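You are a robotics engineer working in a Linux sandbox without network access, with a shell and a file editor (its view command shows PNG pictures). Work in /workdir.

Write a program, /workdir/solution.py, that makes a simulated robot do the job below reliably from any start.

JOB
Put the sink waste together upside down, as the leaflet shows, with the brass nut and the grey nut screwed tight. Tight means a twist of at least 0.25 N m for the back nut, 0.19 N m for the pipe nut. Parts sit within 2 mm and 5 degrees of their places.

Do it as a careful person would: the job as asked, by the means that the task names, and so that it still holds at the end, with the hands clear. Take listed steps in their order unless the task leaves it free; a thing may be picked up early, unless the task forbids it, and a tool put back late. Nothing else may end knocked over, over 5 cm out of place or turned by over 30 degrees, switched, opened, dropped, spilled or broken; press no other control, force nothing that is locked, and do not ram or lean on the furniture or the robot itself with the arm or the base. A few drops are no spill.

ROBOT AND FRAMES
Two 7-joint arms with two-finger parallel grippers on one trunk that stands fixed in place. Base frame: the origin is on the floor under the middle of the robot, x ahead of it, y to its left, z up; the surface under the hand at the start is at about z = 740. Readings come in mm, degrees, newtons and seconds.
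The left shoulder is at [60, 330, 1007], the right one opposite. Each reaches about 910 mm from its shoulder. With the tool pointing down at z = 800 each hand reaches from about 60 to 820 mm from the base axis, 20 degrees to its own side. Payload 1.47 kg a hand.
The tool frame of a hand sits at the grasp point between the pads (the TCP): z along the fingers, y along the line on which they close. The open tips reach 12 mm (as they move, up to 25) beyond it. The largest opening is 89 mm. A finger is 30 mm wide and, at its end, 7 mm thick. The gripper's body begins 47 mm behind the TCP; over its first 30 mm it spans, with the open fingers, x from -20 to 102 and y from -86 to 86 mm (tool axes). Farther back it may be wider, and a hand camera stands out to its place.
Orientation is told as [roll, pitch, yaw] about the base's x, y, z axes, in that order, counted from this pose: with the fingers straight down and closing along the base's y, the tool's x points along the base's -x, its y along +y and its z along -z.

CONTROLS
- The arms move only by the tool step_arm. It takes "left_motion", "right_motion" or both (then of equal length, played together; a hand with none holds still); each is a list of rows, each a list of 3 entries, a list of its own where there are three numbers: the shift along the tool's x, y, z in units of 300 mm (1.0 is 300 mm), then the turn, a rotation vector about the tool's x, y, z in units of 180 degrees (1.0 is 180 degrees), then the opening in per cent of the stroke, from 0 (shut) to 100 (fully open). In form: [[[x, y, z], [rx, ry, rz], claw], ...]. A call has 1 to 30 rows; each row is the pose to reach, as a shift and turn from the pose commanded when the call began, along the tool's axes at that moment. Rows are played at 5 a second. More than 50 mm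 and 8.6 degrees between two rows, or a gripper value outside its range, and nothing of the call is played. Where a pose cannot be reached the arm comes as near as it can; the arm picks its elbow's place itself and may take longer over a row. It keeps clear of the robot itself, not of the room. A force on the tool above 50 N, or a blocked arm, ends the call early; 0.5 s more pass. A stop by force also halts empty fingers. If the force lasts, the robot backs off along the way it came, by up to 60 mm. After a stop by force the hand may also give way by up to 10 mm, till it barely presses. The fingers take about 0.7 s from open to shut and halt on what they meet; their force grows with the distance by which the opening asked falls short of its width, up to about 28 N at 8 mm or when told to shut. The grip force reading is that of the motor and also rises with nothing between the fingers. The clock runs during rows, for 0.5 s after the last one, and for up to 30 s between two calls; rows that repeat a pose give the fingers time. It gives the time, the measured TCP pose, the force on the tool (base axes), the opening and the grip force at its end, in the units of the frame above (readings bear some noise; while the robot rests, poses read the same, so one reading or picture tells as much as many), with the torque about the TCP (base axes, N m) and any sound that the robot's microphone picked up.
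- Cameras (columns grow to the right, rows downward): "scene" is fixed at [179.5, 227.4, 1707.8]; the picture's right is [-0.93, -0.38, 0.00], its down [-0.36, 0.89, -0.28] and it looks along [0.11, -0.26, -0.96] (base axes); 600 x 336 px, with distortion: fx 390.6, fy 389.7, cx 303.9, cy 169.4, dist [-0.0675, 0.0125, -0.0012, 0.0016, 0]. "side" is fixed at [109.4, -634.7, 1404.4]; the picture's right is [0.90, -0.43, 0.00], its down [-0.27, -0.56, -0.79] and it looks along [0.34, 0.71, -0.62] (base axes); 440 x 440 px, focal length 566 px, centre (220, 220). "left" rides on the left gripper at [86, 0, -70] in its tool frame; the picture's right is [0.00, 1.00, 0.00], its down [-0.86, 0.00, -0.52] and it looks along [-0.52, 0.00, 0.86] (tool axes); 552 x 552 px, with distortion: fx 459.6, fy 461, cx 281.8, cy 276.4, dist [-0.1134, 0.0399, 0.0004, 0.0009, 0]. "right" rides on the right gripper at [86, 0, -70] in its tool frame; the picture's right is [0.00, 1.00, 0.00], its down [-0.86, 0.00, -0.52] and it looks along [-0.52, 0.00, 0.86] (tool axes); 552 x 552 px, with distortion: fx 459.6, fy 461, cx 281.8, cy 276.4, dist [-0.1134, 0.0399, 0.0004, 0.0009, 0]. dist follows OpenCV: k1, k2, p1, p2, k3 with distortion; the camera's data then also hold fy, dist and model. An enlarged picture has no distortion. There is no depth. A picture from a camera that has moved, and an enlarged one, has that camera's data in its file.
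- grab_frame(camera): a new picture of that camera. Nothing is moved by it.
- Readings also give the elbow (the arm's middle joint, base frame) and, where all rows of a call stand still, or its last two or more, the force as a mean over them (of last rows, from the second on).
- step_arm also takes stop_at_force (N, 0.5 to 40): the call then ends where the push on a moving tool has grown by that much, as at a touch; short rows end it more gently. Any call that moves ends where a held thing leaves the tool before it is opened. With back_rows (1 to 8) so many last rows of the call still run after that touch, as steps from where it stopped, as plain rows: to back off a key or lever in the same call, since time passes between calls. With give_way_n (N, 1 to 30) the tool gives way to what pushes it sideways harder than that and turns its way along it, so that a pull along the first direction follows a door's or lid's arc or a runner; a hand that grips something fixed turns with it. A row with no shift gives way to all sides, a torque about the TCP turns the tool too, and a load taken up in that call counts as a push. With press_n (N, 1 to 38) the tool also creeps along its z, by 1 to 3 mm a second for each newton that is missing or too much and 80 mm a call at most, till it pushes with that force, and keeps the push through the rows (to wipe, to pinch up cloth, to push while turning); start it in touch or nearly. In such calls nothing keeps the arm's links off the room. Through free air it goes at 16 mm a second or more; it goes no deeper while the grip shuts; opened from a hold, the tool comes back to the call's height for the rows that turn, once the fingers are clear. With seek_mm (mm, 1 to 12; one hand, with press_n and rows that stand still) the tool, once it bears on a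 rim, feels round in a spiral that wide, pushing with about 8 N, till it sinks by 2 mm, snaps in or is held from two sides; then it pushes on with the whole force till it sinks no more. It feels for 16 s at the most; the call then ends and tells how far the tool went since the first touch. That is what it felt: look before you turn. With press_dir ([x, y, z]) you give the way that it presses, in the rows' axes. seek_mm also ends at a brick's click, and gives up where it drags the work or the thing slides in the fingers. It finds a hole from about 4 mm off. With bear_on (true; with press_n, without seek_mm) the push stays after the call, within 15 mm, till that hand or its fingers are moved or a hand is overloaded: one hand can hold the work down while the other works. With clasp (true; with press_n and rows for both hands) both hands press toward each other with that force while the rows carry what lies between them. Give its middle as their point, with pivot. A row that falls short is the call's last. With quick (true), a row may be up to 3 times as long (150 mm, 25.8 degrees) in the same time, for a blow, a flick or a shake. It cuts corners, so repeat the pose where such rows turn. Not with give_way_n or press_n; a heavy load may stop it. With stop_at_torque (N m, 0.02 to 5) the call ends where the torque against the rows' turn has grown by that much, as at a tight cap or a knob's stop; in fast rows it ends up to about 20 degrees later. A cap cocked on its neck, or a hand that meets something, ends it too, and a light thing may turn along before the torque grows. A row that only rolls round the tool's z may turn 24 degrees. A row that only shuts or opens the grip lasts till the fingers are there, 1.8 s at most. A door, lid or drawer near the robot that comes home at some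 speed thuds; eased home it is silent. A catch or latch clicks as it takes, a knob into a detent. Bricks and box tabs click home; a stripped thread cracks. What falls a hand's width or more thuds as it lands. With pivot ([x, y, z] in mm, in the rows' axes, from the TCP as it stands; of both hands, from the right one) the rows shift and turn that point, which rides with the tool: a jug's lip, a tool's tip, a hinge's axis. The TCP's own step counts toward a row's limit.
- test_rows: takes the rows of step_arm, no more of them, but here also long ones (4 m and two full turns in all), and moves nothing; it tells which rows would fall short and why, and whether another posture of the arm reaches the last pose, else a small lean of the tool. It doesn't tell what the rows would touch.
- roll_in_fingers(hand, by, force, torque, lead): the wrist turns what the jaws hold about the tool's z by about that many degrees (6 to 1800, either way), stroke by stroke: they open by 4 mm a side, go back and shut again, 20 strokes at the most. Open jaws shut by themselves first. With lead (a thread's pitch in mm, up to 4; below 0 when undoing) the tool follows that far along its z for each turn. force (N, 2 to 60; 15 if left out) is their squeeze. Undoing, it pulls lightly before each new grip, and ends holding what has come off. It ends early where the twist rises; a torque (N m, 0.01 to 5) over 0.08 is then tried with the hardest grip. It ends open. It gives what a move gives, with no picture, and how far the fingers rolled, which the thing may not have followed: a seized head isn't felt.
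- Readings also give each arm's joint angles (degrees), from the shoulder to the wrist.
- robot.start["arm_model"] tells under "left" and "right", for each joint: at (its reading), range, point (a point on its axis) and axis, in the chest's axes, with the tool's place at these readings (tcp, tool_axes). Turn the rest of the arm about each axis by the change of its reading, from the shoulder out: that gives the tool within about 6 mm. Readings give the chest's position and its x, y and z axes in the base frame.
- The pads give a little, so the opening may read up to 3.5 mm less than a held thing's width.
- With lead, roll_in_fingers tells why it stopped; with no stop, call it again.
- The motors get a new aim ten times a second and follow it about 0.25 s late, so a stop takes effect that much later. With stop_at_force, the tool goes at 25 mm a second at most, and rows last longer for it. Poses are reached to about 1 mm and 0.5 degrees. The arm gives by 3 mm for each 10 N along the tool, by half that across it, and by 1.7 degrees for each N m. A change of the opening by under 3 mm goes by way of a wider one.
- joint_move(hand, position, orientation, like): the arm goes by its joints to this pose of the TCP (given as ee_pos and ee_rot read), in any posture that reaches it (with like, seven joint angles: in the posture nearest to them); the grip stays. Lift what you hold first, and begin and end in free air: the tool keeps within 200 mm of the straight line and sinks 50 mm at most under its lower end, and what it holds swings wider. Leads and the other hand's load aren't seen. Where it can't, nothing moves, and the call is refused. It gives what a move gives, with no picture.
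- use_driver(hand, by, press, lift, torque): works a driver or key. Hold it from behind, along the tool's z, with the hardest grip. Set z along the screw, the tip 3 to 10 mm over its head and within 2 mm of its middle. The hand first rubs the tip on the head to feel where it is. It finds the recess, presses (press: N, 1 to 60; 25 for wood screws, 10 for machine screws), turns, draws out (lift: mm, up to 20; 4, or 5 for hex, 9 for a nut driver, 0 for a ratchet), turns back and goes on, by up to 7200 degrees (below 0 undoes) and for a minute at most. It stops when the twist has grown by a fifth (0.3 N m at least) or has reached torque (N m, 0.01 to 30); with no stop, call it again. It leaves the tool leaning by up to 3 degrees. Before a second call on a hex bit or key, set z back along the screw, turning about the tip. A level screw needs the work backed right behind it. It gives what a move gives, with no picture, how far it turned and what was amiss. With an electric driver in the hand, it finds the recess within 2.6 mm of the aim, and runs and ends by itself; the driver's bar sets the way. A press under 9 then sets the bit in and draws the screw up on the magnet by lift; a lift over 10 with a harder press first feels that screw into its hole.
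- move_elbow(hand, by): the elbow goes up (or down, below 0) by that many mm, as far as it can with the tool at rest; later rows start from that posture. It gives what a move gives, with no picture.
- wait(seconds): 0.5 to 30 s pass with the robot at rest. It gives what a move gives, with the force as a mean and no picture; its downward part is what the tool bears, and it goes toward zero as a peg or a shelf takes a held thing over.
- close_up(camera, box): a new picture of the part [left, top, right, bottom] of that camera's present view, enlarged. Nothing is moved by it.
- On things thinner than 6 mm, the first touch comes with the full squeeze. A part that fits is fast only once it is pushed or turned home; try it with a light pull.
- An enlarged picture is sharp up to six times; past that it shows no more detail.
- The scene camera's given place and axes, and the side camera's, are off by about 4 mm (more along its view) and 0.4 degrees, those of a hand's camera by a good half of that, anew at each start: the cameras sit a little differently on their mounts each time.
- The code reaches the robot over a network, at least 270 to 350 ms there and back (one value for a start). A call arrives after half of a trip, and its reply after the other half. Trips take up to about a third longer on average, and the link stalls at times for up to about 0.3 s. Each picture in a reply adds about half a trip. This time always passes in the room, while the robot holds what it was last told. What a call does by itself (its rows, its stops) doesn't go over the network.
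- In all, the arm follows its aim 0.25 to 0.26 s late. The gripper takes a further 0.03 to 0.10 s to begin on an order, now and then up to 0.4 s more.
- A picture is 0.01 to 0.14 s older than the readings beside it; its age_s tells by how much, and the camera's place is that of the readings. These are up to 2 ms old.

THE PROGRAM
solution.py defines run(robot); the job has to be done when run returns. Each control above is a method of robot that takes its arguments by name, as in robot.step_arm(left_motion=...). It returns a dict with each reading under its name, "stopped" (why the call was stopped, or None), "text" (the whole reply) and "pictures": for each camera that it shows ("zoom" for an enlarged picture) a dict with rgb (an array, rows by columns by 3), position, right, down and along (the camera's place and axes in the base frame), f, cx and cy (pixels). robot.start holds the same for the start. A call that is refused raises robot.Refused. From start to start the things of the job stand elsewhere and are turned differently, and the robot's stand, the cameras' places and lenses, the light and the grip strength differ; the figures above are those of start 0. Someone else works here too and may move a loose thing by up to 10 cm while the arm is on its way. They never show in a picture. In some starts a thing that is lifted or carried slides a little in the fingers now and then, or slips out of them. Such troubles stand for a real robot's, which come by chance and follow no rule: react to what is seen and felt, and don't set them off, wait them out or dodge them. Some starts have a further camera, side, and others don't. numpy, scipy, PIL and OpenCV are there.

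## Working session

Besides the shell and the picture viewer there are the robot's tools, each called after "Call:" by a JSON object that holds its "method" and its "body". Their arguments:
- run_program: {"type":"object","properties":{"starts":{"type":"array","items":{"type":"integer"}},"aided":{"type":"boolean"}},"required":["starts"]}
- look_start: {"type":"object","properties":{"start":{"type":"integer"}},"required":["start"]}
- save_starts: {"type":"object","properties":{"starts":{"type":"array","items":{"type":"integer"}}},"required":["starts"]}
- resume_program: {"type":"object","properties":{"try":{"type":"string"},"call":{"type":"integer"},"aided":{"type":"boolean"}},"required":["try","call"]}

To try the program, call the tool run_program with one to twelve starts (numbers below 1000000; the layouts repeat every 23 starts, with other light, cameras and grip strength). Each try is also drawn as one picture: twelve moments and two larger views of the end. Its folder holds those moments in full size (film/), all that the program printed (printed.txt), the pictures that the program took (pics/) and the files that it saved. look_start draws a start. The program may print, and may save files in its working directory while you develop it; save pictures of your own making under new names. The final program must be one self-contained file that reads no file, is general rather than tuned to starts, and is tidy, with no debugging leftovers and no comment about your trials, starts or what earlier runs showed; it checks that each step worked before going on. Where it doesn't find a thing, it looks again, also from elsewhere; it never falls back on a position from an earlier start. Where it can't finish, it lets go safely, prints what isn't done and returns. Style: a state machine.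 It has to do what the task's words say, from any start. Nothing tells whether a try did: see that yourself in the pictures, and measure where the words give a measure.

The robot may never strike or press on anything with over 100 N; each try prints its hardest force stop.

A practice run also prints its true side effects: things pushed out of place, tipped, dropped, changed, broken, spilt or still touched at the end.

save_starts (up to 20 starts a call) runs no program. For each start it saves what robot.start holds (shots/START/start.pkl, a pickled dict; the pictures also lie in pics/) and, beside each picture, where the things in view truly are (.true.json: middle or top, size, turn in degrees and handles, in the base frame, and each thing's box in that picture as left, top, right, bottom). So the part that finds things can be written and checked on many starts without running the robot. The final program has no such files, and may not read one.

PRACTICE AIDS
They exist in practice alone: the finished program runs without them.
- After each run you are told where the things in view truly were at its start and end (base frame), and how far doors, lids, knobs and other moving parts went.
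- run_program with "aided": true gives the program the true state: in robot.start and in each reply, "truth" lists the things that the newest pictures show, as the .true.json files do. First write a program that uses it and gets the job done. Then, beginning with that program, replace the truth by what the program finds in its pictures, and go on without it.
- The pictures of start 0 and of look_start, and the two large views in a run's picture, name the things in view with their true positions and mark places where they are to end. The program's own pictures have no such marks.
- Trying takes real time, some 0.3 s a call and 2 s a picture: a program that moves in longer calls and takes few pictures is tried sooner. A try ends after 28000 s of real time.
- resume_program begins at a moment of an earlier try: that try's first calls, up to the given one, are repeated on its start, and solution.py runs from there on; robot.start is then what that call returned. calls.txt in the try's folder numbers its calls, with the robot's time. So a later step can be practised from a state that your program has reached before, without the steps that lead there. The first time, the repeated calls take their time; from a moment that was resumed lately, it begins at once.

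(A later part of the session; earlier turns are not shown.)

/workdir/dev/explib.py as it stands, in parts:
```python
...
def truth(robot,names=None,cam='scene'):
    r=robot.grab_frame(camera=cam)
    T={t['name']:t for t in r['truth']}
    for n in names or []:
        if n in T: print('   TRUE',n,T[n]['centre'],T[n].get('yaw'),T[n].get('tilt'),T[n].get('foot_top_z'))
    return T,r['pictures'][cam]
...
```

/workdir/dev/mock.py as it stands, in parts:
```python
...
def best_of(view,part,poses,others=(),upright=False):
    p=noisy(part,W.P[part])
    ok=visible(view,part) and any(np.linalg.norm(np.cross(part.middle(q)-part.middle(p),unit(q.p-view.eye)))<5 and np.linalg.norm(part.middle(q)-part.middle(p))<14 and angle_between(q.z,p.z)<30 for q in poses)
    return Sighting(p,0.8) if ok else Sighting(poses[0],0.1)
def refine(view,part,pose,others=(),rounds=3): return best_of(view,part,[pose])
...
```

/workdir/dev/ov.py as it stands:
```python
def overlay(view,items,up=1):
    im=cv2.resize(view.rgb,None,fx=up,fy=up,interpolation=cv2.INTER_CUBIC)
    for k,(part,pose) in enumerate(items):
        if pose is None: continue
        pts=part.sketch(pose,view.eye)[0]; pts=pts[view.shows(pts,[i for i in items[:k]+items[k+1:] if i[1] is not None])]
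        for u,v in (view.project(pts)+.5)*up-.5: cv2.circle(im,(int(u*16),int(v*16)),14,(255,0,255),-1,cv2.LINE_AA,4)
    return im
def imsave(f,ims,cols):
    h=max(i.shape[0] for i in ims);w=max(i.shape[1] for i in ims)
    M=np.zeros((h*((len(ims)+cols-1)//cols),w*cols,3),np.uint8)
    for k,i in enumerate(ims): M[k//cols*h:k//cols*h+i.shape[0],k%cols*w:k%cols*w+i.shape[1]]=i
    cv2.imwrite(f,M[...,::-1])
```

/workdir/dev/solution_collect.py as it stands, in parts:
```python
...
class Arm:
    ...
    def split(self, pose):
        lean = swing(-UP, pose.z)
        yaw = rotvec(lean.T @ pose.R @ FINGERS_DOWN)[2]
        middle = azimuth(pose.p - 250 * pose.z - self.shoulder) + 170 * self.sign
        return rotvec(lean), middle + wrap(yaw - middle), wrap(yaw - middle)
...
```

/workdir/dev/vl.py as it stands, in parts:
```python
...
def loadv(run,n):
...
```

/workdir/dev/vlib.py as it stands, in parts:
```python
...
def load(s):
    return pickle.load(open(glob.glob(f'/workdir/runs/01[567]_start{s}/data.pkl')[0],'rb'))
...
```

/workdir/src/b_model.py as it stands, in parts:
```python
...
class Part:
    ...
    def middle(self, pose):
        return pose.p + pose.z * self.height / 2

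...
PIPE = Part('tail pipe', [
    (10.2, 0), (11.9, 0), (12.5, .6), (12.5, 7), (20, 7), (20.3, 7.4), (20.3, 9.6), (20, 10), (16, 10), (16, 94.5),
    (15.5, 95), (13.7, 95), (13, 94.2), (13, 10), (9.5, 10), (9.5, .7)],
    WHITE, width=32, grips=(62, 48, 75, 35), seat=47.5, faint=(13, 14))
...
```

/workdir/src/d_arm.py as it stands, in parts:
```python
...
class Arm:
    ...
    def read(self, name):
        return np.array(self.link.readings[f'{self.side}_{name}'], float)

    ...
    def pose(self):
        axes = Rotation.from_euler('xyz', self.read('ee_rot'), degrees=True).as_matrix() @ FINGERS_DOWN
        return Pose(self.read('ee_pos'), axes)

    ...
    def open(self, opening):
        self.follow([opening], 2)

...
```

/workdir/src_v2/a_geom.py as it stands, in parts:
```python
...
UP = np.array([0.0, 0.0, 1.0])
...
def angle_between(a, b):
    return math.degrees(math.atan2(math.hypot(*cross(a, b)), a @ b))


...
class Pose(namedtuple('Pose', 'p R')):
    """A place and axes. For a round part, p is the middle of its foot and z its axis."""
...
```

```bash
cd /workdir; for s in 75 78 80 81 83 87 89 91; do echo == $s; awk '/STATE align tail pipe/{f=1} /STATE approach pipe nut/{f=0} f' runs/027_start$s/printed.txt | grep -E "SEE .*(tail pipe|collar)|_force=12|seek|Setback" | sed -E "s/ q \[[^]]*\]//; s/ T \[[^]]*\]//" | cut -c1-170; done
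```

```text
== 75
    SEE v66 tail pipe 0.66 [421.6  58.9 870.5] tilt 1.1 err [ 0.6 -1.1  0.5] tilt 1
    SEE v66 collar seal 0.89 [421.2  60.7 794.6] tilt 0.0 err [ 0.2 -0.3  0.6] tilt 0
      r step_7 t554.3 [412.2, 74.4, 855.0] [-1.5, -74.3, -50.7] F [0.1, 0.0, 0.2] g 31.6 28.1 STOP7 TOUCH  _force=12.00
    SEE v67 tail pipe 0.74 [420.8  63.8 843.7] tilt 0.3 err [-0.2  0.8  0.7] tilt 0
== 78
    SEE v62 tail pipe 0.76 [438.  -12.1 869.5] tilt 0.6 err [ 0.  -0.1  0.5] tilt 1
    SEE v62 collar seal 0.62 [415.9   8.2 795.1] tilt 0.0 err [-0.1  0.2  1.1] tilt 0
      r step_8 t531.5 [419.8, 3.8, 883.2] [1.0, 15.0, -44.7] F [-0.3, -0.8, 7.2] g 31.3 27.7   _force=12.00
    SEE v63 tail pipe 0.78 [416.2   8.1 844.8] tilt 0.1 err [-0.8  0.1  1.8] tilt 0
== 80
    SEE v83 tail pipe 0.83 [513.6  74.  888. ] tilt 0.3 err [ 0.6 -0.   1. ] tilt 0
    SEE v83 collar seal 0.66 [520.9  86.  795.3] tilt 0.0 err [-0.1  0.   1.3] tilt 0
      r step_8 t679.2 [520.6, 87.4, 883.1] [0.2, -0.1, -119.8] F [-0.5, -0.4, 2.4] g 31.7 23.3   _force=12.00
    SEE v84 tail pipe 0.85 [520.1  86.9 843.9] tilt 0.3 err [0.1 0.9 0.9] tilt 0
== 81
    SEE v73 tail pipe 0.82 [402.   20.2 868.6] tilt 0.4 err [1.  0.2 0.6] tilt 0
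    SEE v73 collar seal 0.72 [416.4  17.2 794.4] tilt 0.0 err [-0.6  0.2  0.4] tilt 0
      r step_7 t564.9 [422.2, 16.4, 882.6] [0.2, -15.1, 165.3] F [-0.9, -1.6, 3.8] g 31.3 27.6   _force=12.00
    SEE v74 tail pipe 0.80 [416.6  17.8 843.9] tilt 0.3 err [ 0.6 -0.2  0.9] tilt 0
== 83
    SEE v71 tail pipe 0.83 [451.8  38.9 889.1] tilt 0.2 err [-0.2  0.9  0.1] tilt 0
    SEE v71 collar seal 0.74 [448.9  51.9 794.9] tilt 0.0 err [-0.1 -0.1  0.9] tilt 0
      r step_8 t570.7 [449.5, 50.5, 882.1] [-0.2, 0.0, -74.8] F [-1.5, -1.9, 3.5] g 31.9 21.6   _force=12.00
    SEE v72 tail pipe 0.85 [449.3  51.4 843.8] tilt 0.3 err [0.3 0.4 0.8] tilt 0
== 87
    SEE v70 tail pipe 0.76 [ 561.4 -134.   869.2] tilt 2.1 err [-0.6 -0.  -0.8] tilt 0
    SEE v70 collar seal 0.70 [ 560.4 -116.8  794.1] tilt 0.0 err [-0.6  0.2  0.1] tilt 0
      l step_7 t601.2 [561.1, -104.9, 884.2] [0.4, -32.3, -90.2] F [-2.4, 2.1, 7.0] g 31.4 21.7   _force=12.00
Setback: the tail pipe sticks on its way down
    SEE v76 tail pipe 0.76 [ 559.9 -115.2  868.3] tilt 0.3 err [-0.1 -0.2 -0.7] tilt 2
    SEE v76 collar seal 0.72 [ 560.1 -116.4  794.1] tilt 0.0 err [-0.9  0.6  0.1] tilt 0
      l step_8 t621.3 [565.4, -107.0, 884.6] [0.3, -32.4, -105.2] F [-2.5, 1.4, 8.5] g 31.4 22.3   _force=12.00
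Setback: the tail pipe sticks on its way down
    SEE v82 tail pipe 0.76 [ 554.6 -130.5  871.3] tilt 0.3 err [-0.4 -0.5 -0.7] tilt 2
    SEE v82 collar seal 0.72 [ 560.7 -116.9  793.9] tilt 0.0 err [-0.3  0.1 -0.1] tilt 0
      l step_7 t642.9 [567.4, -107.2, 884.1] [0.0, -32.8, -120.1] F [-0.6, 0.4, 0.7] g 31.4 21.9 STOP7 TOUCH  _force=12.00
    SEE v83 tail pipe 0.82 [ 558.7 -117.1  843.3] tilt 0.3 err [-0.3  0.9  0.3] tilt 0
== 89
    SEE v53 tail pipe 0.80 [537.6 -95.8 868.9] tilt 1.9 err [ 0.6 -0.8 -1.1] tilt 0
    SEE v53 collar seal 0.78 [538.7 -78.7 794.3] tilt 0.0 err [0.7 0.3 0.3] tilt 0
      l step_7 t466.9 [538.6, -66.7, 883.9] [1.0, -31.7, -90.4] F [-3.5, 3.4, 8.0] g 31.6 27.7   _force=12.00
Setback: the tail pipe sticks on its way down
    SEE v59 tail pipe 0.80 [540.2 -77.7 870.2] tilt 0.2 err [ 0.2 -0.7 -0.8] tilt 2
    SEE v59 collar seal 0.78 [538.6 -79.  794.5] tilt 0.0 err [0.6 0.  0.5] tilt 0
      l step_7 t486.4 [545.1, -69.7, 883.9] [0.3, -31.6, -120.3] F [-3.3, 4.5, 8.9] g 31.6 28.2   _force=12.00
Setback: the tail pipe sticks on its way down
    SEE v66 tail pipe 0.79 [534.6 -92.7 870. ] tilt 0.2 err [ 0.6 -0.7 -1. ] tilt 2
    SEE v66 collar seal 0.79 [538.6 -79.5 794. ] tilt 0.0 err [-0.4 -0.5  0. ] tilt 0
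      l step_7 t509.4 [540.7, -68.4, 884.6] [0.4, -32.1, -105.6] F [-3.5, 3.0, 9.6] g 31.6 28.1   _force=12.00
Setback: the tail pipe sticks on its way down
    SEE v67 tail pipe 0.84 [501.2  48.  795.4] tilt 0.3 err [0.2 0.  0.4] tilt 0
    SEE v68 tail pipe 0.81 [ 539.1 -109.8  889.4] tilt 0.1 err [ 1.1  0.2 -0.6] tilt 0
    SEE v68 collar seal 0.68 [539.1 -79.5 794.4] tilt 0.0 err [ 0.1 -0.5  0.4] tilt 0
      l step_8 t543.0 [538.8, -73.1, 879.5] [0.1, -15.2, -90.3] F [-2.1, 1.6, 6.2] g 31.6 27.7   _force=12.00
    SEE v69 tail pipe 0.82 [539.1 -79.4 843.3] tilt 0.3 err [0.1 0.6 0.3] tilt 0
== 91
    SEE v50 tail pipe 0.69 [440.1  44.4 869.4] tilt 4.3 err [ 0.1 -0.6 -0.6] tilt 4
    SEE v50 collar seal 0.88 [439.6  43.8 795. ] tilt 0.0 err [ 0.6 -0.2  1. ] tilt 0
      r step_8 t448.9 [429.3, 50.4, 857.5] [-2.1, -85.8, -28.1] F [-1.0, -0.3, 4.3] g 31.4 28.3   _force=12.00
    SEE v51 tail pipe 0.85 [440.2  43.6 843.7] tilt 0.3 err [ 0.2 -0.4  0.7] tilt 0
```

```bash
cd /workdir; grep -B12 -m1 "rubber washer is not on" runs/027_start77/printed.txt | sed -E "s/ q \[[^]]*\]//" | cut -c1-200; grep -A12 -m1 "rubber washer is not on" runs/027_start77/printed.txt | grep -v "^      " | cut -c1-200; echo; grep -B9 -m1 "did not close on the back" runs/027_start83/printed.txt | sed -E "s/ q \[[^]]*\]//" | cut -c1-200;  echo; grep -B9 -m1 "did not close on the back" runs/027_start85/printed.txt | sed -E "s/ q \[[^]]*\]//" | cut -c1-200; echo;  grep -A6 "STATE tighten pipe" runs/027_start83/printed.txt | sed -E "s/ q \[[^]]*\]//" | cut -c1-200; grep -B2 "STATE tighten pipe" runs/027_start83/printed.txt | sed -E "s/ q \[[^]]*\]//" | cut -c1-200
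```

```text
      l step_3 t197.6 [523.7, -75.1, 834.6] [0.1, -0.4, 59.9] F [-0.02, 0.12, -0.07] T [-0.01, 0.01, 0.0] g 67.8 27.8   
    SEE v44 rubber washer 0.82 [524.9 -74.3 816.9] tilt 0.3 err [ 0.9  0.7 -1.1] tilt 0
    SEE v44 sink waste 0.69 [531.1 -59.9 770.4] tilt 0.0 err [ 1.1  0.1 -0.6] tilt 0
STATE insert rubber washer t197.6 cpu90
      l step_5 t200.2 [527.6, -60.5, 814.8] [0.1, -0.4, 59.9] F [0.0, -0.2, -0.3] T [-0.05, 0.02, 0.0] g 67.8 28.0   
      l step_19 t203.9 [531.5, -61.7, 791.6] [0.5, -0.7, 59.9] F [-0.6, -0.5, -0.2] T [0.0, -0.03, 0.0] g 67.8 28.3 STOP14 TOUCH  _force=7.00
      l step_1 t222.5 [532.3, -66.2, 770.6] [0.2, -0.7, 59.8] F [-0.35, 0.25, 7.34] T [-0.07, -0.24, 0.07] g 67.8 28.1  ['the left tool went since the first touch: [-0.1, -3.3, 0.2]'] ress_n=10.00 eek
      l step_2 t223.8 [529.5, -67.1, 770.9] [0.6, -0.5, 59.8] F [-0.1, 0.5, 2.4] T [-0.03, -0.07, 0.02] g 67.8 28.0   
      l step_3 t225.4 [530.4, -67.4, 770.8] [0.6, -0.4, 59.8] F [-0.06, -0.06, 0.01] T [0.04, 0.01, 0.03] g 83.8 0.1   
STATE check rubber washer t225.4 cpu90
      l step_9 t228.4 [525.3, -70.8, 846.7] [0.2, -0.1, 59.8] F [0.03, 0.24, 0.03] T [0.02, 0.0, 0.03] g 88.6 0.1   
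    SEE v45 rubber washer 0.34 [531.6 -58.9 760.3] tilt 19.4 err [1.6 8.1 7.3] tilt 0
Setback: the rubber washer is not on the stack
Setback: the rubber washer is not on the stack
STATE recover rubber washer t228.4 cpu90
STATE find_stack rubber washer t228.4 cpu90
    SEE v47 sink waste 0.27 [531.2 -57.8 768. ] tilt 0.0 err [ 0.2  8.2 -3. ] tilt 0
    SEE v47 sink waste 0.28 [537.7 -59.8 770.1] tilt 0.0 err [ 6.7  6.2 -0.9] tilt 0
    SEE v47 sink waste 0.25 [534.7 -54.5 767.8] tilt 0.0 err [ 3.7 11.5 -3.2] tilt 0
    SEE v47 sink waste 0.25 [527.3 -55.1 768.2] tilt 0.0 err [-3.7 10.9 -2.8] tilt 0
    SEE v47 sink waste 0.28 [524.8 -60.1 766.6] tilt 0.0 err [-6.2  5.9 -4.4] tilt 0
    SEE v47 sink waste 0.68 [531.9 -67.3 770.6] tilt 0.0 err [ 0.9 -1.3 -0.4] tilt 0
STATE check rubber washer t232.4 cpu92

    SEE v46 fibre washer 0.84 [435.3  42.  758.1] tilt 0.3 err [0.3 0.  0.1] tilt 0
STATE approach back nut t279.2 cpu89
      r step_10 t285.6 [475.9, 137.2, 862.8] [0.1, -0.1, -135.0] F [0.6, -1.5, -0.3] T [-0.01, -0.01, 0.01] g 78.1 0.1   
      r step_4 t289.2 [476.0, 137.5, 801.7] [0.1, 0.0, -135.0] F [0.4, -0.2, -0.2] T [-0.01, 0.01, 0.01] g 78.1 0.1   _force=10.00
    SEE v47 back nut 0.74 [475.7 137.7 756.7] tilt 0.2 err [0.7 0.7 1.7] tilt 0
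STATE grasp back nut t289.2 cpu91
      r step_4 t291.8 [475.5, 138.6, 788.5] [0.1, 0.0, -135.0] F [0.4, 0.0, 0.4] T [0.02, -0.01, -0.01] g 78.1 0.1   
      r step_5 t293.7 [476.0, 137.5, 774.1] [0.1, 0.0, -135.0] F [0.2, -0.2, -0.3] T [0.03, 0.03, 0.0] g 78.1 0.1   _force=6.00
      r step_3 t295.8 [476.1, 137.6, 774.4] [0.1, 0.0, -135.0] F [-0.04, -0.18, -0.08] T [0.0, -0.01, -0.01] g 0.0 17.1   
Setback: the fingers did not close on the back nut

    SEE v57 back nut 0.00 None None 
    SEE v57 back nut 0.15 [428.4 -15.8 767.1] tilt 0.0 err [-12.6  -8.8   0.1] tilt 0
    SEE v57 back nut 0.23 [435.8 -16.2 765.5] tilt 0.0 err [-5.2 -9.2 -1.5] tilt 0
STATE reach_nut back nut t388.8 cpu111
      r step_8 t394.9 [437.7, -5.5, 844.2] [-0.3, 0.1, -30.2] F [-0.16, 0.2, -0.14] T [0.02, 0.02, 0.01] g 77.7 0.0   
    SEE v58 sink waste 0.69 [441.   -6.7 771.5] tilt 0.0 err [-0.   0.3  0.5] tilt 0
      r step_4 t397.1 [440.5, -7.1, 828.8] [0.1, -0.2, -30.2] F [0.0, -0.6, 0.3] T [0.0, -0.02, -0.06] g 77.7 0.0   
      r step_9 t399.7 [441.1, -6.4, 794.9] [0.1, -0.2, -29.7] F [0.0, -0.2, 0.4] T [-0.02, 0.0, 0.0] g 77.7 0.1   _force=6.00
      r step_3 t401.5 [442.4, -6.1, 799.0] [0.0, -0.1, -30.1] F [-6.0, -4.4, 22.1] T [-0.26, 0.29, 0.05] g 41.1 28.1   
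Setback: the fingers did not close on the back nut

STATE tighten pipe nut t823.8 cpu133
    REL start pipe nut (-69.0, [451.0, 53.0, 796.0]) -161.0 rel -92.0
      r step_19 t828.2 [443.1, 59.5, 801.5] [-0.4, 43.5, 154.6] F [-0.4, 0.5, 0.5] T [-0.04, -0.01, 0.0] g 53.0 19.6 STOP11 TORQUE  ress_n=21.00 torque=0.25
    REL factor 1.3 reached True pipe nut (-80.0, [452.0, 55.0, 796.0]) -169.0 rel -89.0
      r step_11 t833.2 [450.1, 62.9, 801.3] [-0.4, 43.9, 139.9] F [2.0, -1.7, 20.6] T [-0.52, 0.11, 0.19] g 53.0 20.5   ress_n=21.00 torque=0.30
      r step_3 t834.8 [447.9, 61.3, 801.5] [-0.4, 43.6, 139.3] F [0.1, 1.9, 5.7] T [-0.16, 0.13, 0.03] g 53.0 20.5   
    REL factor 1.6 reached False pipe nut (-95.0, [456.0, 55.0, 796.0]) 176.0 rel -89.0
      r step_9 t819.9 [448.5, 63.8, 810.5] [-0.4, 43.0, 103.3] F [0.8, -0.3, -0.3] T [-0.03, -0.02, -0.06] g 53.1 20.9 STOP9 TORQUE  torque=0.10
      r step_13 t823.8 [440.4, 54.4, 811.6] [-0.4, 43.1, 169.7] F [-2.7, -3.8, 15.6] T [-0.19, -0.07, -0.07] g 53.0 20.5   
STATE tighten pipe nut t823.8 cpu133
```

```bash
cd /workdir; cat src/c_vision.py
```

```text
# ---------------------------------------------------------------- pictures

class View:
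    """A picture from a hand's camera, with the pose of the camera and of the fingers before it."""

    def __init__(self, picture, hand, gap, mount):
        self.rgb = picture['rgb']
        self.tones = np.sqrt(self.rgb.astype(np.float32) + 4) * 16
        axes = Rotation.from_matrix(np.c_[picture['right'], picture['down'], picture['along']]).as_matrix()
        self.camera = hand @ mount @ hand.inverse() @ Pose(np.array(picture['position'], float), axes)
        self.hand, self.fingers = hand, finger_boxes(gap)
        self.focal = np.array([picture['f'], picture.get('fy', picture['f'])], float)
        self.centre = np.array([picture['cx'], picture['cy']], float)
        self.distortion = picture.get('dist', np.zeros(5))
        self.plans = {}

    def moved(self, hand, gap):
        """The same camera with the hand elsewhere, for telling what it would see."""
        view = copy.copy(self)
        view.camera, view.hand, view.fingers = hand @ self.hand.inverse() @ self.camera, hand, finger_boxes(gap)
        return view

    @property
    def eye(self):
        return self.camera.p

    def rays(self, pixels):
        flat_pixels = (np.array(pixels) - self.centre) / self.focal
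        ideal = cv2.undistortPoints(flat_pixels[:, None], np.eye(3), np.array(self.distortion, float))[:, 0]
        return unit(np.c_[ideal, np.ones(len(ideal))] @ self.camera.R.T)

    def project(self, points):
        q = self.camera.to_local(points)
        x, y = np.moveaxis(q[..., :2] / np.maximum(q[..., 2:], 1.0), -1, 0)
        k1, k2, p1, p2, k3 = self.distortion
        r2 = np.minimum(x * x + y * y, 1.5)
        gain = 1 + r2 * (k1 + r2 * (k2 + r2 * k3))
        return np.stack([x * gain + 2 * p1 * x * y + p2 * (r2 + 2 * x * x),
                         y * gain + p1 * (r2 + 2 * y * y) + 2 * p2 * x * y], -1) * self.focal + self.centre

    def scale(self, point):
        """Pixels per mm at a point."""
        return self.focal[0] / max(self.camera.to_local(point)[2], 20.0)

    def shows(self, points, others=()):
        """Which points are in the picture and hidden neither by the fingers nor by the other parts."""
        pixels = self.project(points)
        seen = ((pixels > 2) & (pixels < np.array(self.rgb.shape[1::-1]) - 3)).all(-1)
        eye = self.hand.to_local(self.eye)
        rays = self.hand.to_local(points) - eye + 1e-6
        pace = np.moveaxis(1 / rays, -1, 0).astype(np.float32)
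        for low, high in self.fingers:
            a, b = ([side * k for side, k in zip((corner - eye).tolist(), pace)] for corner in (low - 0.8, high + 0.8))
            seen &= np.minimum(a, b).max(0) > np.minimum(np.maximum(a, b).min(0), 1.0)
        for part, pose in others:
            seen[seen] = ~part.hides(pose.to_local(points[seen]), pose.to_local(self.eye))
        return seen

    def sample(self, image, pixels):
        pixels = pixels.astype(np.float32)
        return cv2.remap(image, pixels[..., 0], pixels[..., 1], cv2.INTER_LINEAR, borderMode=cv2.BORDER_REPLICATE)

    def plan(self, level):
        """The picture laid on the level plane at that height, in cells of 2 mm.

        Gives the cells' places, their colours, which of them are seen and the edges in 8 directions.
        """
        if level not in self.plans:
            drop = self.eye[2] - level
            middle = self.eye + self.camera.z * drop / max(-self.camera.z[2], 0.5)
            steps = np.arange(-2 * int(0.4 * drop + 25), 2 * int(0.4 * drop + 25))
            grid = np.dstack(np.meshgrid(middle[0] + steps, middle[1] + steps, [level])).astype(np.float32)
            pixels = self.project(grid)
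            blur = max(0.4 * self.scale(middle), 0.3)
            tones = cv2.GaussianBlur(self.sample(cv2.GaussianBlur(self.tones, None, blur), pixels), None, 0.6)
            dx, dy = (cv2.Sobel(tones, cv2.CV_32F, k, 1 - k, scale=0.125) for k in (1, 0))
            xx, yy, xy = (dx * dx).sum(2), (dy * dy).sum(2), (dx * dy).sum(2)
            weight = 1 / (xx + yy + 36)
            cells = grid[::2, ::2]
            seen = self.shows(cells)
            edges = []
            for twice in np.arange(8) * np.pi / 4:
                along = ((yy - xx) * np.cos(twice) - 2 * xy * np.sin(twice)) * weight
                edges.append(cv2.dilate(np.maximum(along, 0).astype(np.float32) ** 3, np.ones((3, 3)))[::2, ::2] * seen)
            edges = np.array(edges)
            self.plans[level] = cells, self.sample(self.rgb, pixels[::2, ::2]), seen, edges - np.roll(edges, 4, 0) / 2
        return self.plans[level]


def shades(rgb):
    r, g, b = np.moveaxis(np.log(rgb.astype(np.float32) + 6), -1, 0)
    return np.stack([r - g, b - g, np.maximum(np.maximum(r, g), b)], -1)


def likeness(part, rgb):
    """From 0 to 1: how well these colours suit the part."""
    return 1 / (1 + ((((shades(rgb) - part.colour[0]) / part.colour[1]) ** 2).sum(-1) / 2) ** 2)


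def measure(view, part, pose, span, others):
    """Looks across each edge of the part for edges in the picture, up to span mm away.

    Gives their offsets in mm, their strengths, and the change of offset with a shift of each point.
    """
    points, tangents, _ = part.sketch(pose, view.eye)
    seen = view.shows(points, others)
    points, tangents = points[seen], tangents[seen]
    if len(points) < 20:
        return None
    scale, pixels = view.scale(part.middle(pose)), view.project(points)
    along = unit(view.project(points + 0.1 * tangents) - pixels)
    normal = along[:, ::-1] * [-1, 1]
    step = 0.5 if span * scale < 12 else 1.0
    reach = np.ceil(span * scale / step) + 4
    offsets = np.arange(-reach, reach + 1) * step
    lines = pixels[:, None] + offsets[:, None] * normal[:, None]
    profile = sum(view.sample(view.tones, lines + k * scale * along[:, None]) for k in (-0.6, -0.2, 0.2, 0.6)) / 4
    profile = cv2.GaussianBlur(profile, (5, 1), 0.5 / step, sigmaY=0.01)
    slope = np.linalg.norm(profile[:, 2:] - profile[:, :-2], axis=2) / (2 * step)
    before, here, after = slope[:, :-2], slope[:, 1:-1], slope[:, 2:]
    peak = (here > before) & (here >= after)
    where = (offsets[2:-2] + peak * step / 2 * (before - after) / np.minimum(before - 2 * here + after, -1e-6)) / scale
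    strength = peak * here ** 2 / (here ** 2 + 25)
    best = np.argsort(-strength, axis=1)[:, :6]
    change = np.stack([((view.project(points + 0.1 * e) - pixels) * normal).sum(1) for e in np.eye(3)], 1)
    sector = (np.round(np.arctan2(along[:, 1], along[:, 0]) * 6 / np.pi) % 6).astype(int)
    share = 1 / np.sqrt(np.bincount(sector)[sector] / len(sector))
    return (np.take_along_axis(where, best, 1), np.take_along_axis(strength, best, 1), change / (0.1 * scale),
            points, share / share.mean())


def fit(view, part, pose, spans, others, upright):
    """Moves the part until its edges lie on those of the picture. Gives the pose and a score from 0 to 1."""
    for span in spans:
        found = measure(view, part, pose, span, others)
        if not found:
            return pose, 0.0
        where, strength, change, points, share = found
        middle = part.middle(pose)
        tilts = np.cross(points - middle, change) @ pose.R[:, :2] / 25
        jacobian = np.c_[change, tilts * (not upright)]
        damping = np.eye(5) * len(points) * 1e-4 * span ** 3
        move = np.zeros(5)
        for sigma in np.geomspace(span / 2, max(0.15, span / 8), 12):
            error = where - (jacobian @ move)[:, None]
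            weight = strength * np.exp(-0.5 * (error / sigma) ** 2)
            normal = (jacobian.T * weight.sum(1)) @ jacobian + damping
            move += np.linalg.solve(normal, jacobian.T @ (weight * error).sum(1) - damping @ move)
        pose = part.centred(middle + move[:3], turn(np.degrees(pose.R[:, :2] @ move[3:] / 25)) @ pose.z)
    sigma = max(0.25, 0.6 / view.scale(middle))
    return pose, ((strength * np.exp(-0.5 * (error / sigma) ** 2)).max(1) * share).mean()


def colour_match(view, part, pose, others):
    """From 0 to 1: how well the colours where the part is in sight suit it."""
    faces = part.sketch(pose, view.eye)[2]
    faces = faces[view.shows(faces, others)]
    return likeness(part, view.sample(view.rgb, view.project(faces)[None])).mean() if len(faces) else 0.0


def in_sight(view, part, pose, others=()):
    """The share of the part's near side that a picture shows."""
    return view.shows(part.sketch(pose, view.eye)[2], others).mean()


def leaning(*tilts):
    """Axes all round, for pairs of a tilt and a count."""
    return [turn(heading(a) * tilt) @ UP for tilt, count in tilts for a in np.arange(count) * 360 / count]


STANDING = leaning((0, 1))
PROPPED = leaning((0, 1), (13, 6), (26, 12))
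LYING = leaning((93, 48))


def search(view, part, axes, ground, count, region=lambda point: True, possible=lambda pose: True):
    """The poses in a picture that look most like the part resting with one of these axes."""
    rise = -part.lowest(part.centred(np.zeros(3), axes[0]))
    level = 5 * round((ground + rise) / 5)
    cells, rgb, seen, edges = view.plan(level)
    size, rim, colour = int(np.clip(750 / rise, 16, 40)), 45, likeness(part, rgb) * seen
    layers = np.concatenate([edges / 90, colour[None] / 60]).astype(np.float32)
    layers = np.pad(layers, ((0, 0), (rim, rim + size), (rim, rim + size)))
    windows = np.lib.stride_tricks.sliding_window_view(layers, (size, size), (1, 2))
    busy = cv2.blur(np.maximum(edges, 0).max(0), (35, 35)) * cv2.blur(colour, (35, 35))
    hits, chosen = [], []
    for i, j in product(range(0, len(cells), size), repeat=2):
        middle = cells[i, j] + [size, size, 0]
        if busy[i:i + size, j:j + size].max() < 0.004 or not region(middle):
            continue
        for axis in axes:
            points, tangents, faces = part.sketch(part.centred(middle, axis), view.eye)
            rays = np.vstack([spread(points, 90), spread(faces, 40), spread(points + tangents, 90)]) - view.eye
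            marks = (view.eye + rays * (level - view.eye[2]) / rays[:, 2:] - middle)[:, :2]
            run = marks[130:] - marks[:90]
            layer = np.r_[np.round(np.arctan2(run[:, 1], run[:, 0]) * 8 / np.pi).astype(int) % 8, [8] * 40]
            dj, di = np.clip(np.round(marks[:130] / 2), -rim, rim).astype(int).T + rim
            score = windows[layer, i + di, j + dj].sum(0)
            down, right = np.unravel_index(score.argmax(), score.shape)
            hits.append((score.max(), cells[i, j] + [2 * right, 2 * down, 0], axis))
    for score, middle, axis in sorted(hits, key=lambda hit: -hit[0]):
        if len(chosen) == count or score < 0.3:
            break
        if all(np.linalg.norm(middle - part.middle(pose)) > 12 for pose in chosen) and possible(part.centred(middle, axis)):
            chosen.append(part.centred(middle, axis))
    return chosen


def solve_mount(sightings):
    """The small shift and turn of a hand's camera that brings its sightings of one point together.

    Each sighting is a pose of the hand and the point as seen from there. Gives the correction,
    in the tool's frame, the point, and the largest miss across the line of sight that is left.
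    """
    rows, values = [np.c_[np.diag([0.02] * 3 + [10.0] * 3), np.zeros((6, 3))]], [np.zeros(6)]
    for hand, point in sightings:
        sight = hand.to_local(point) - CAMERA.p
        weight = swing(UP, hand.R @ sight).T * [[1], [1], [0.08]]
        rows.append(weight @ np.c_[hand.R, hand.R @ np.cross(np.eye(3), sight).T, -np.eye(3)])
        values.append(-weight @ point)
    rows, values = np.vstack(rows), np.concatenate(values)
    x = np.linalg.lstsq(rows, values, rcond=None)[0]
    R = turn(np.degrees(x[3:6]))
    return Pose(CAMERA.p + x[:3] - R @ CAMERA.p, R), x[6:], np.abs(rows @ x - values)[6:].max()


LIKELY, SEEN, CLEAR, SHARP = 0.25, 0.4, 0.6, 0.72

Sighting = namedtuple('Sighting', 'pose score')
Block = namedtuple('Block', 'top half')


def judge(view, part, pose, spans=(2.5, 1.5, 1), others=(), upright=False):
    """Fits the part if the picture takes in enough of it; the score is for edges and colour together."""
    if in_sight(view, part, pose) < 0.5:
        return Sighting(pose, 0.0)
    pose, score = fit(view, part, pose, spans, others, upright)
    return Sighting(pose, score * min(1.0, colour_match(view, part, pose, others) / 0.5))


def best(sightings):
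    return max(sightings, key=lambda sighting: sighting.score, default=Sighting(None, 0.0))


def best_of(view, part, poses, others=(), upright=False):
    """The best fit that can be had from these rough poses."""
    upright = upright or part is WASTE
    tries = sorted((judge(view, part, pose, (4, 2.5), others, upright) for pose in poses), key=lambda one: -one.score)
    return best(judge(view, part, one.pose, (2, 1.5, 1), others, upright) for one in tries[:3] if one.score > 0.1)


def refine(view, part, pose, others=(), rounds=3):
    """Fits from near a pose. While the fit is poor it tries other tilts, then other distances too."""
    level = abs(pose.z[2]) < 0.6
    rest = unit(flat(pose.z)) if level else UP * np.sign(pose.z[2])
    axes = [rest] + [swing(UP, rest) @ axis for axis in leaning((5 if part is PIPE else 18, 6 * (part is not WASTE)))]
    sight = unit(part.middle(pose) - view.eye)
    found = best_of(view, part, [pose, part.centred(part.middle(pose), rest)], others)
    if rounds > 1 and found.score < SHARP:
        start, pivot = found.pose or pose, part.height * (0.5 if level else pose.z[2] > 0)
        poses = [Pose.along(start.p + (start.z - axis) * pivot, axis) for axis in axes]
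        found = best([found, best_of(view, part, poses, others)])
    if rounds > 2 and found.score < CLEAR:
        poses = [part.centred(part.middle(pose) + sight * far, axis) for axis in axes for far in (-7, 0, 7)]
        found = best([found, best_of(view, part, poses, others)])
    return found


def triangulate(a, b):
    """Points of the room that two pictures both show."""
    sift = cv2.SIFT_create()
    (marks_a, codes_a), (marks_b, codes_b) = (sift.detectAndCompute(view.rgb.max(2), None) for view in (a, b))
    if min(len(marks_a), len(marks_b)) < 10:
        return np.zeros((0, 3))
    pairs = [m for m, n in cv2.BFMatcher().knnMatch(codes_a, codes_b, k=2) if m.distance < 0.75 * n.distance]
    if not pairs:
        return np.zeros((0, 3))
    u, v = a.rays([marks_a[m.queryIdx].pt for m in pairs]), b.rays([marks_b[m.trainIdx].pt for m in pairs])
    normal, base = np.cross(u, v), b.eye - a.eye
    depth = (np.cross(base, v) * normal).sum(1) / np.maximum((normal ** 2).sum(1), 1e-9)
    return (a.eye + u * depth[:, None])[(np.abs(unit(normal) @ base) < 3) & (depth > 100) & (depth < 700)]


def plane_through(points, eye):
    """The plane on which most of the points lie, with its z toward the eye, or None."""
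    if len(points) < 25:
        return None
    triples = points[np.random.default_rng(0).integers(len(points), size=(400, 3))]
    on = max((np.abs((points - p) @ (unit(cross(q - p, r - p)) + 1e-9)) < 2 for p, q, r in triples
              if np.linalg.norm(cross(q - p, r - p)) > 100), key=np.sum, default=[])
    if np.sum(on) < 25:
        return None
    middle = points[on].mean(0)
    normal = np.linalg.svd(points[on] - middle)[2][2]
    return Pose.along(middle, normal * np.sign(normal @ (eye - middle)))


def board_round(foot, views):
    """The middle, the axes and the half sizes of the plain rectangle on which the waste stands."""
    plans = [view.plan(round(foot[2]))[:3] for view in views]
    places = np.vstack([cells[seen] for cells, _, seen in plans])[:, :2] - foot[:2]
    hues = np.vstack([shades(rgb[seen])[:, :2] for _, rgb, seen in plans])
    hue = np.median(hues[np.abs(np.hypot(*places.T) - 55) < 10], axis=0)
    alike, seen = np.zeros((2, 500, 500))
    cell = tuple(np.clip(np.round(places / 2).astype(int) + 250, 0, 499).T)
    np.add.at(alike, cell, np.linalg.norm(hues - hue, axis=1) < 0.17)
    np.add.at(seen, cell, 1)
    mask = cv2.morphologyEx((alike > 0.5 * seen).astype(np.uint8), cv2.MORPH_OPEN, np.ones((12, 12)))
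    _, labels, sizes, _ = cv2.connectedComponentsWithStats(mask)
    if len(sizes) < 2:
        return None
    inside = (np.argwhere(labels == 1 + sizes[1:, 4].argmax()) - 250.5) * 2
    middle, sides, angle = cv2.minAreaRect(inside.astype(np.float32))
    axes = turn(UP * (angle + 90 * (sides[0] > sides[1])))
    return Block(Pose(foot + np.r_[middle, 0], axes), np.sort(sides) / 2 + 1)
```

```bash
cd /workdir; cat dev/show.py dev/vl.py; cat > dev/t9.py <<'E'
exec(open('/workdir/dev/vl.py').read())
import glob,re
for f in sorted(glob.glob('runs/02[67]_start*/printed.txt')):
    txt=open(f).read(); st=''
    for l in txt.split('\n'):
        if l.startswith('STATE'): st=l
        m=re.match(r'\s+SEE v(\d+) tail pipe',l)
        if m and st.startswith('STATE align tail'):
            d=f.rsplit('/',1)[0]; n=int(m.group(1))
            D=pickle.load(open(f'{d}/v{n:03d}.pkl','rb')); view=lv(d.split('/')[1],n)[0] if 0 else None
            break
E

```

```text
import sys
exec(open('/workdir/dev/vl.py').read())
ims=[]
for a in sys.argv[2:]:
    run,n=a.split(':'); v=loadv(run,int(n))
    items=[(BYNAME[f[0]],Pose(*f[1])) for f in v.fits if f[1] is not None]
    raw=v.rgb.copy(); im=raw.copy()
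    for part,pose in items:
        pts=part.sketch(pose,v.eye)[0]; pts=pts[v.shows(pts)]
        for x,y in v.project(pts): cv2.circle(im,(int(round(x)),int(round(y))),1,(0,255,0),-1)
    both=np.vstack([cv2.resize(raw,(480,480),interpolation=cv2.INTER_AREA),cv2.resize(im,(480,480),interpolation=cv2.INTER_AREA)])
    cv2.putText(both,a,(5,20),0,0.6,(255,255,0),2); ims.append(both)
cv2.imwrite(sys.argv[1],np.hstack(ims)[...,::-1])
import glob,pickle,time,sys
exec(''.join(open(f).read() for f in sorted(glob.glob('/workdir/src/[a-f]_*.py'))))
exec(open('/workdir/dev/ov.py').read())
np.set_printoptions(precision=1,suppress=True,linewidth=200)
BYNAME={p.name:p for p in PARTS}
def loadv(run,n):
    d=pickle.load(open(f'/workdir/runs/{run}/v{n:03d}.pkl','rb')); v=View.__new__(View)
    v.rgb=cv2.imdecode(d['rgb'],1); v.tones=np.sqrt(v.rgb.astype(np.float32)+4)*16
    v.camera=Pose(*d['camera']); v.hand=Pose(*d['hand']); v.fingers=d['fingers']; v.focal=d['focal']; v.centre=d['centre']; v.distortion=d['distortion']; v.plans={}
    v.truth=d['truth']; v.fits=[]
    try:
        f=open(f'/workdir/runs/{run}/v{n:03d}.fit','rb')
        while True: v.fits.append(pickle.load(f))
    except Exception: pass
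    return v
def true_pose(v,part): return part.centred(np.array(v.truth[part.name]['centre'],float),UP)
```

```bash
cd /workdir; cat > dev/t9.py <<'E'
exec(open('/workdir/dev/vl.py').read())
import glob,re
for f in sorted(glob.glob('runs/02[67]_start*/printed.txt')):
    st=''
    for l in open(f):
        if l.startswith('STATE'): st=l
        m=re.match(r'\s+SEE v(\d+) tail pipe',l)
        if m and st.startswith('STATE align tail'):
            v=loadv(f.split('/')[1],int(m.group(1))); name,pose,_,starts=v.fits[0]; exp=Pose(*starts[0])
            free=refine(v,PIPE,exp); fix=best_of(v,PIPE,[exp],upright=True); t=v.truth['tail pipe']
            print(f[5:16],m.group(1),'pitch %.0f'%np.degrees(np.arcsin(v.hand.R[2,0])),'free %.2f'%free.score,'%.1f'%angle_between(free.pose.z,exp.z),PIPE.middle(free.pose)-t['centre'],'fixed %.2f'%fix.score,fix.pose and PIPE.middle(fix.pose)-t['centre'],'foot diff',fix.pose and free.pose.p-fix.pose.p,'true tilt',t.get('tilt'),'exp %.1f'%angle_between(exp.z,UP))
E
OMP_NUM_THREADS=1 python dev/t9.py; python dev/show.py view/a.png 027_start89:53 027_start87:70 027_start89:68
```

```text
026_start71 64 pitch -75 free 0.64 1.3 [ 0.9 -1.2  1.1] fixed 0.69 [ 0.3 -0.1  0.1] foot diff [ 1.3 -2.   1. ] true tilt 1 exp 0.1
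026_start73 91 pitch -45 free 0.52 4.2 [-0.6 -0.8 -0.1] fixed 0.44 [-0.5  2.7  0.4] foot diff [ 0.1  0.  -0.4] true tilt 4 exp 0.2
026_start73 91 pitch -45 free 0.52 4.2 [-0.6 -0.8 -0.1] fixed 0.44 [-0.5  2.7  0.4] foot diff [ 0.1  0.  -0.4] true tilt 4 exp 0.2
026_start73 92 pitch -40 free 0.56 0.5 [-0.4 -0.3 -0.1] fixed 0.54 [-0.4 -0.4 -0. ] foot diff [-0.1 -0.3 -0. ] true tilt 0 exp 0.1
026_start73 92 pitch -40 free 0.56 0.5 [-0.4 -0.3 -0.1] fixed 0.54 [-0.4 -0.4 -0. ] foot diff [-0.1 -0.3 -0. ] true tilt 0 exp 0.1
026_start74 94 pitch -15 free 0.81 0.3 [0.8 0.5 1.1] fixed 0.76 [0.8 0.6 1.3] foot diff [-0.1  0.1 -0.1] true tilt 0 exp 0.1
026_start76 62 pitch -75 free 0.47 2.0 [-0.1  0.2  0.5] fixed 0.46 [ 0.2  0.6 -0.4] foot diff [-1.3 -1.6  0.9] true tilt 0 exp 0.1
026_start76 62 pitch -75 free 0.47 2.0 [-0.1  0.2  0.5] fixed 0.46 [ 0.2  0.6 -0.4] foot diff [-1.3 -1.6  0.9] true tilt 0 exp 0.1
026_start79 56 pitch -75 free 0.55 0.6 [-0.  -1.2  0.2] fixed 0.52 [-0.1 -1.4  0.1] foot diff [-0.2 -0.2  0.1] true tilt 1 exp 0.2
026_start79 56 pitch -75 free 0.55 0.6 [-0.  -1.2  0.2] fixed 0.52 [-0.1 -1.4  0.1] foot diff [-0.2 -0.2  0.1] true tilt 1 exp 0.2
026_start82 63 pitch -0 free 0.75 0.2 [0.3 0.9 0.5] fixed 0.73 [0.3 0.8 0.5] foot diff [-0.   0.2 -0.1] true tilt 0 exp 0.1
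026_start90 92 pitch 0 free 0.77 0.4 [-0.1 -0.4  0. ] fixed 0.68 [ 0.  -0.5  0.3] foot diff [ 0.2  0.1 -0.3] true tilt 0 exp 0.2
027_start75 66 pitch -75 free 0.66 0.8 [ 0.6 -1.1  0.5] fixed 0.65 [-0.1 -0.4 -0.2] foot diff [ 1.3 -1.2  0.8] true tilt 1 exp 0.3
027_start78 62 pitch 15 free 0.76 0.5 [ 0.  -0.1  0.5] fixed 0.58 [-0.  -0.3  0.4] foot diff [-0.2 -0.1  0.2] true tilt 1 exp 0.1
027_start80 83 pitch 0 free 0.83 0.3 [ 0.6 -0.   1. ] fixed 0.78 [0.6 0.  1.2] foot diff [ 0.2  0.1 -0.1] true tilt 0 exp 0.1
027_start81 73 pitch -15 free 0.82 0.3 [1.  0.2 0.6] fixed 0.78 [1.2 0.1 0.8] foot diff [ 0.1 -0.  -0.1] true tilt 0 exp 0.1
027_start83 71 pitch 0 free 0.83 0.3 [-0.2  0.9  0.1] fixed 0.77 [-0.2  0.9  0.3] foot diff [-0.2  0.2 -0.1] true tilt 0 exp 0.1
027_start87 70 pitch -30 free 0.76 2.0 [-0.6 -0.  -0.8] fixed 0.78 [-0.7  1.3 -0.2] foot diff [-0.   0.3 -0.6] true tilt 0 exp 0.2
027_start87 76 pitch -32 free 0.76 0.1 [-0.1 -0.2 -0.7] fixed 0.76 [-0.  -0.2 -0.7] foot diff [0. 0. 0.] true tilt 2 exp 0.3
027_start87 82 pitch -32 free 0.76 0.3 [-0.4 -0.5 -0.7] fixed 0.75 [-0.4 -0.4 -0.8] foot diff [0.1 0.2 0.1] true tilt 2 exp 0.1
027_start89 53 pitch -30 free 0.80 1.9 [ 0.6 -0.8 -1.1] fixed 0.77 [ 0.6  0.4 -0.5] foot diff [-0.1  0.3 -0.5] true tilt 0 exp 0.4
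027_start89 59 pitch -32 free 0.80 0.1 [ 0.2 -0.7 -0.8] fixed 0.80 [ 0.2 -0.7 -0.8] foot diff [0. 0. 0.] true tilt 2 exp 0.1
027_start89 66 pitch -32 free 0.79 0.2 [ 0.6 -0.7 -1. ] fixed 0.79 [ 0.7 -0.7 -1. ] foot diff [ 0.1 -0.   0. ] true tilt 2 exp 0.1
027_start89 68 pitch -15 free 0.81 0.3 [ 1.1  0.2 -0.6] fixed 0.78 [ 1.1  0.3 -0.5] foot diff [-0.1  0.1 -0.1] true tilt 0 exp 0.1
027_start91 50 pitch -90 free 0.69 4.3 [ 0.1 -0.6 -0.6] fixed 0.44 [ 1.7 -1.5 -0. ] foot diff [ 1.4 -0.9 -0.5] true tilt 4 exp 0.1
```

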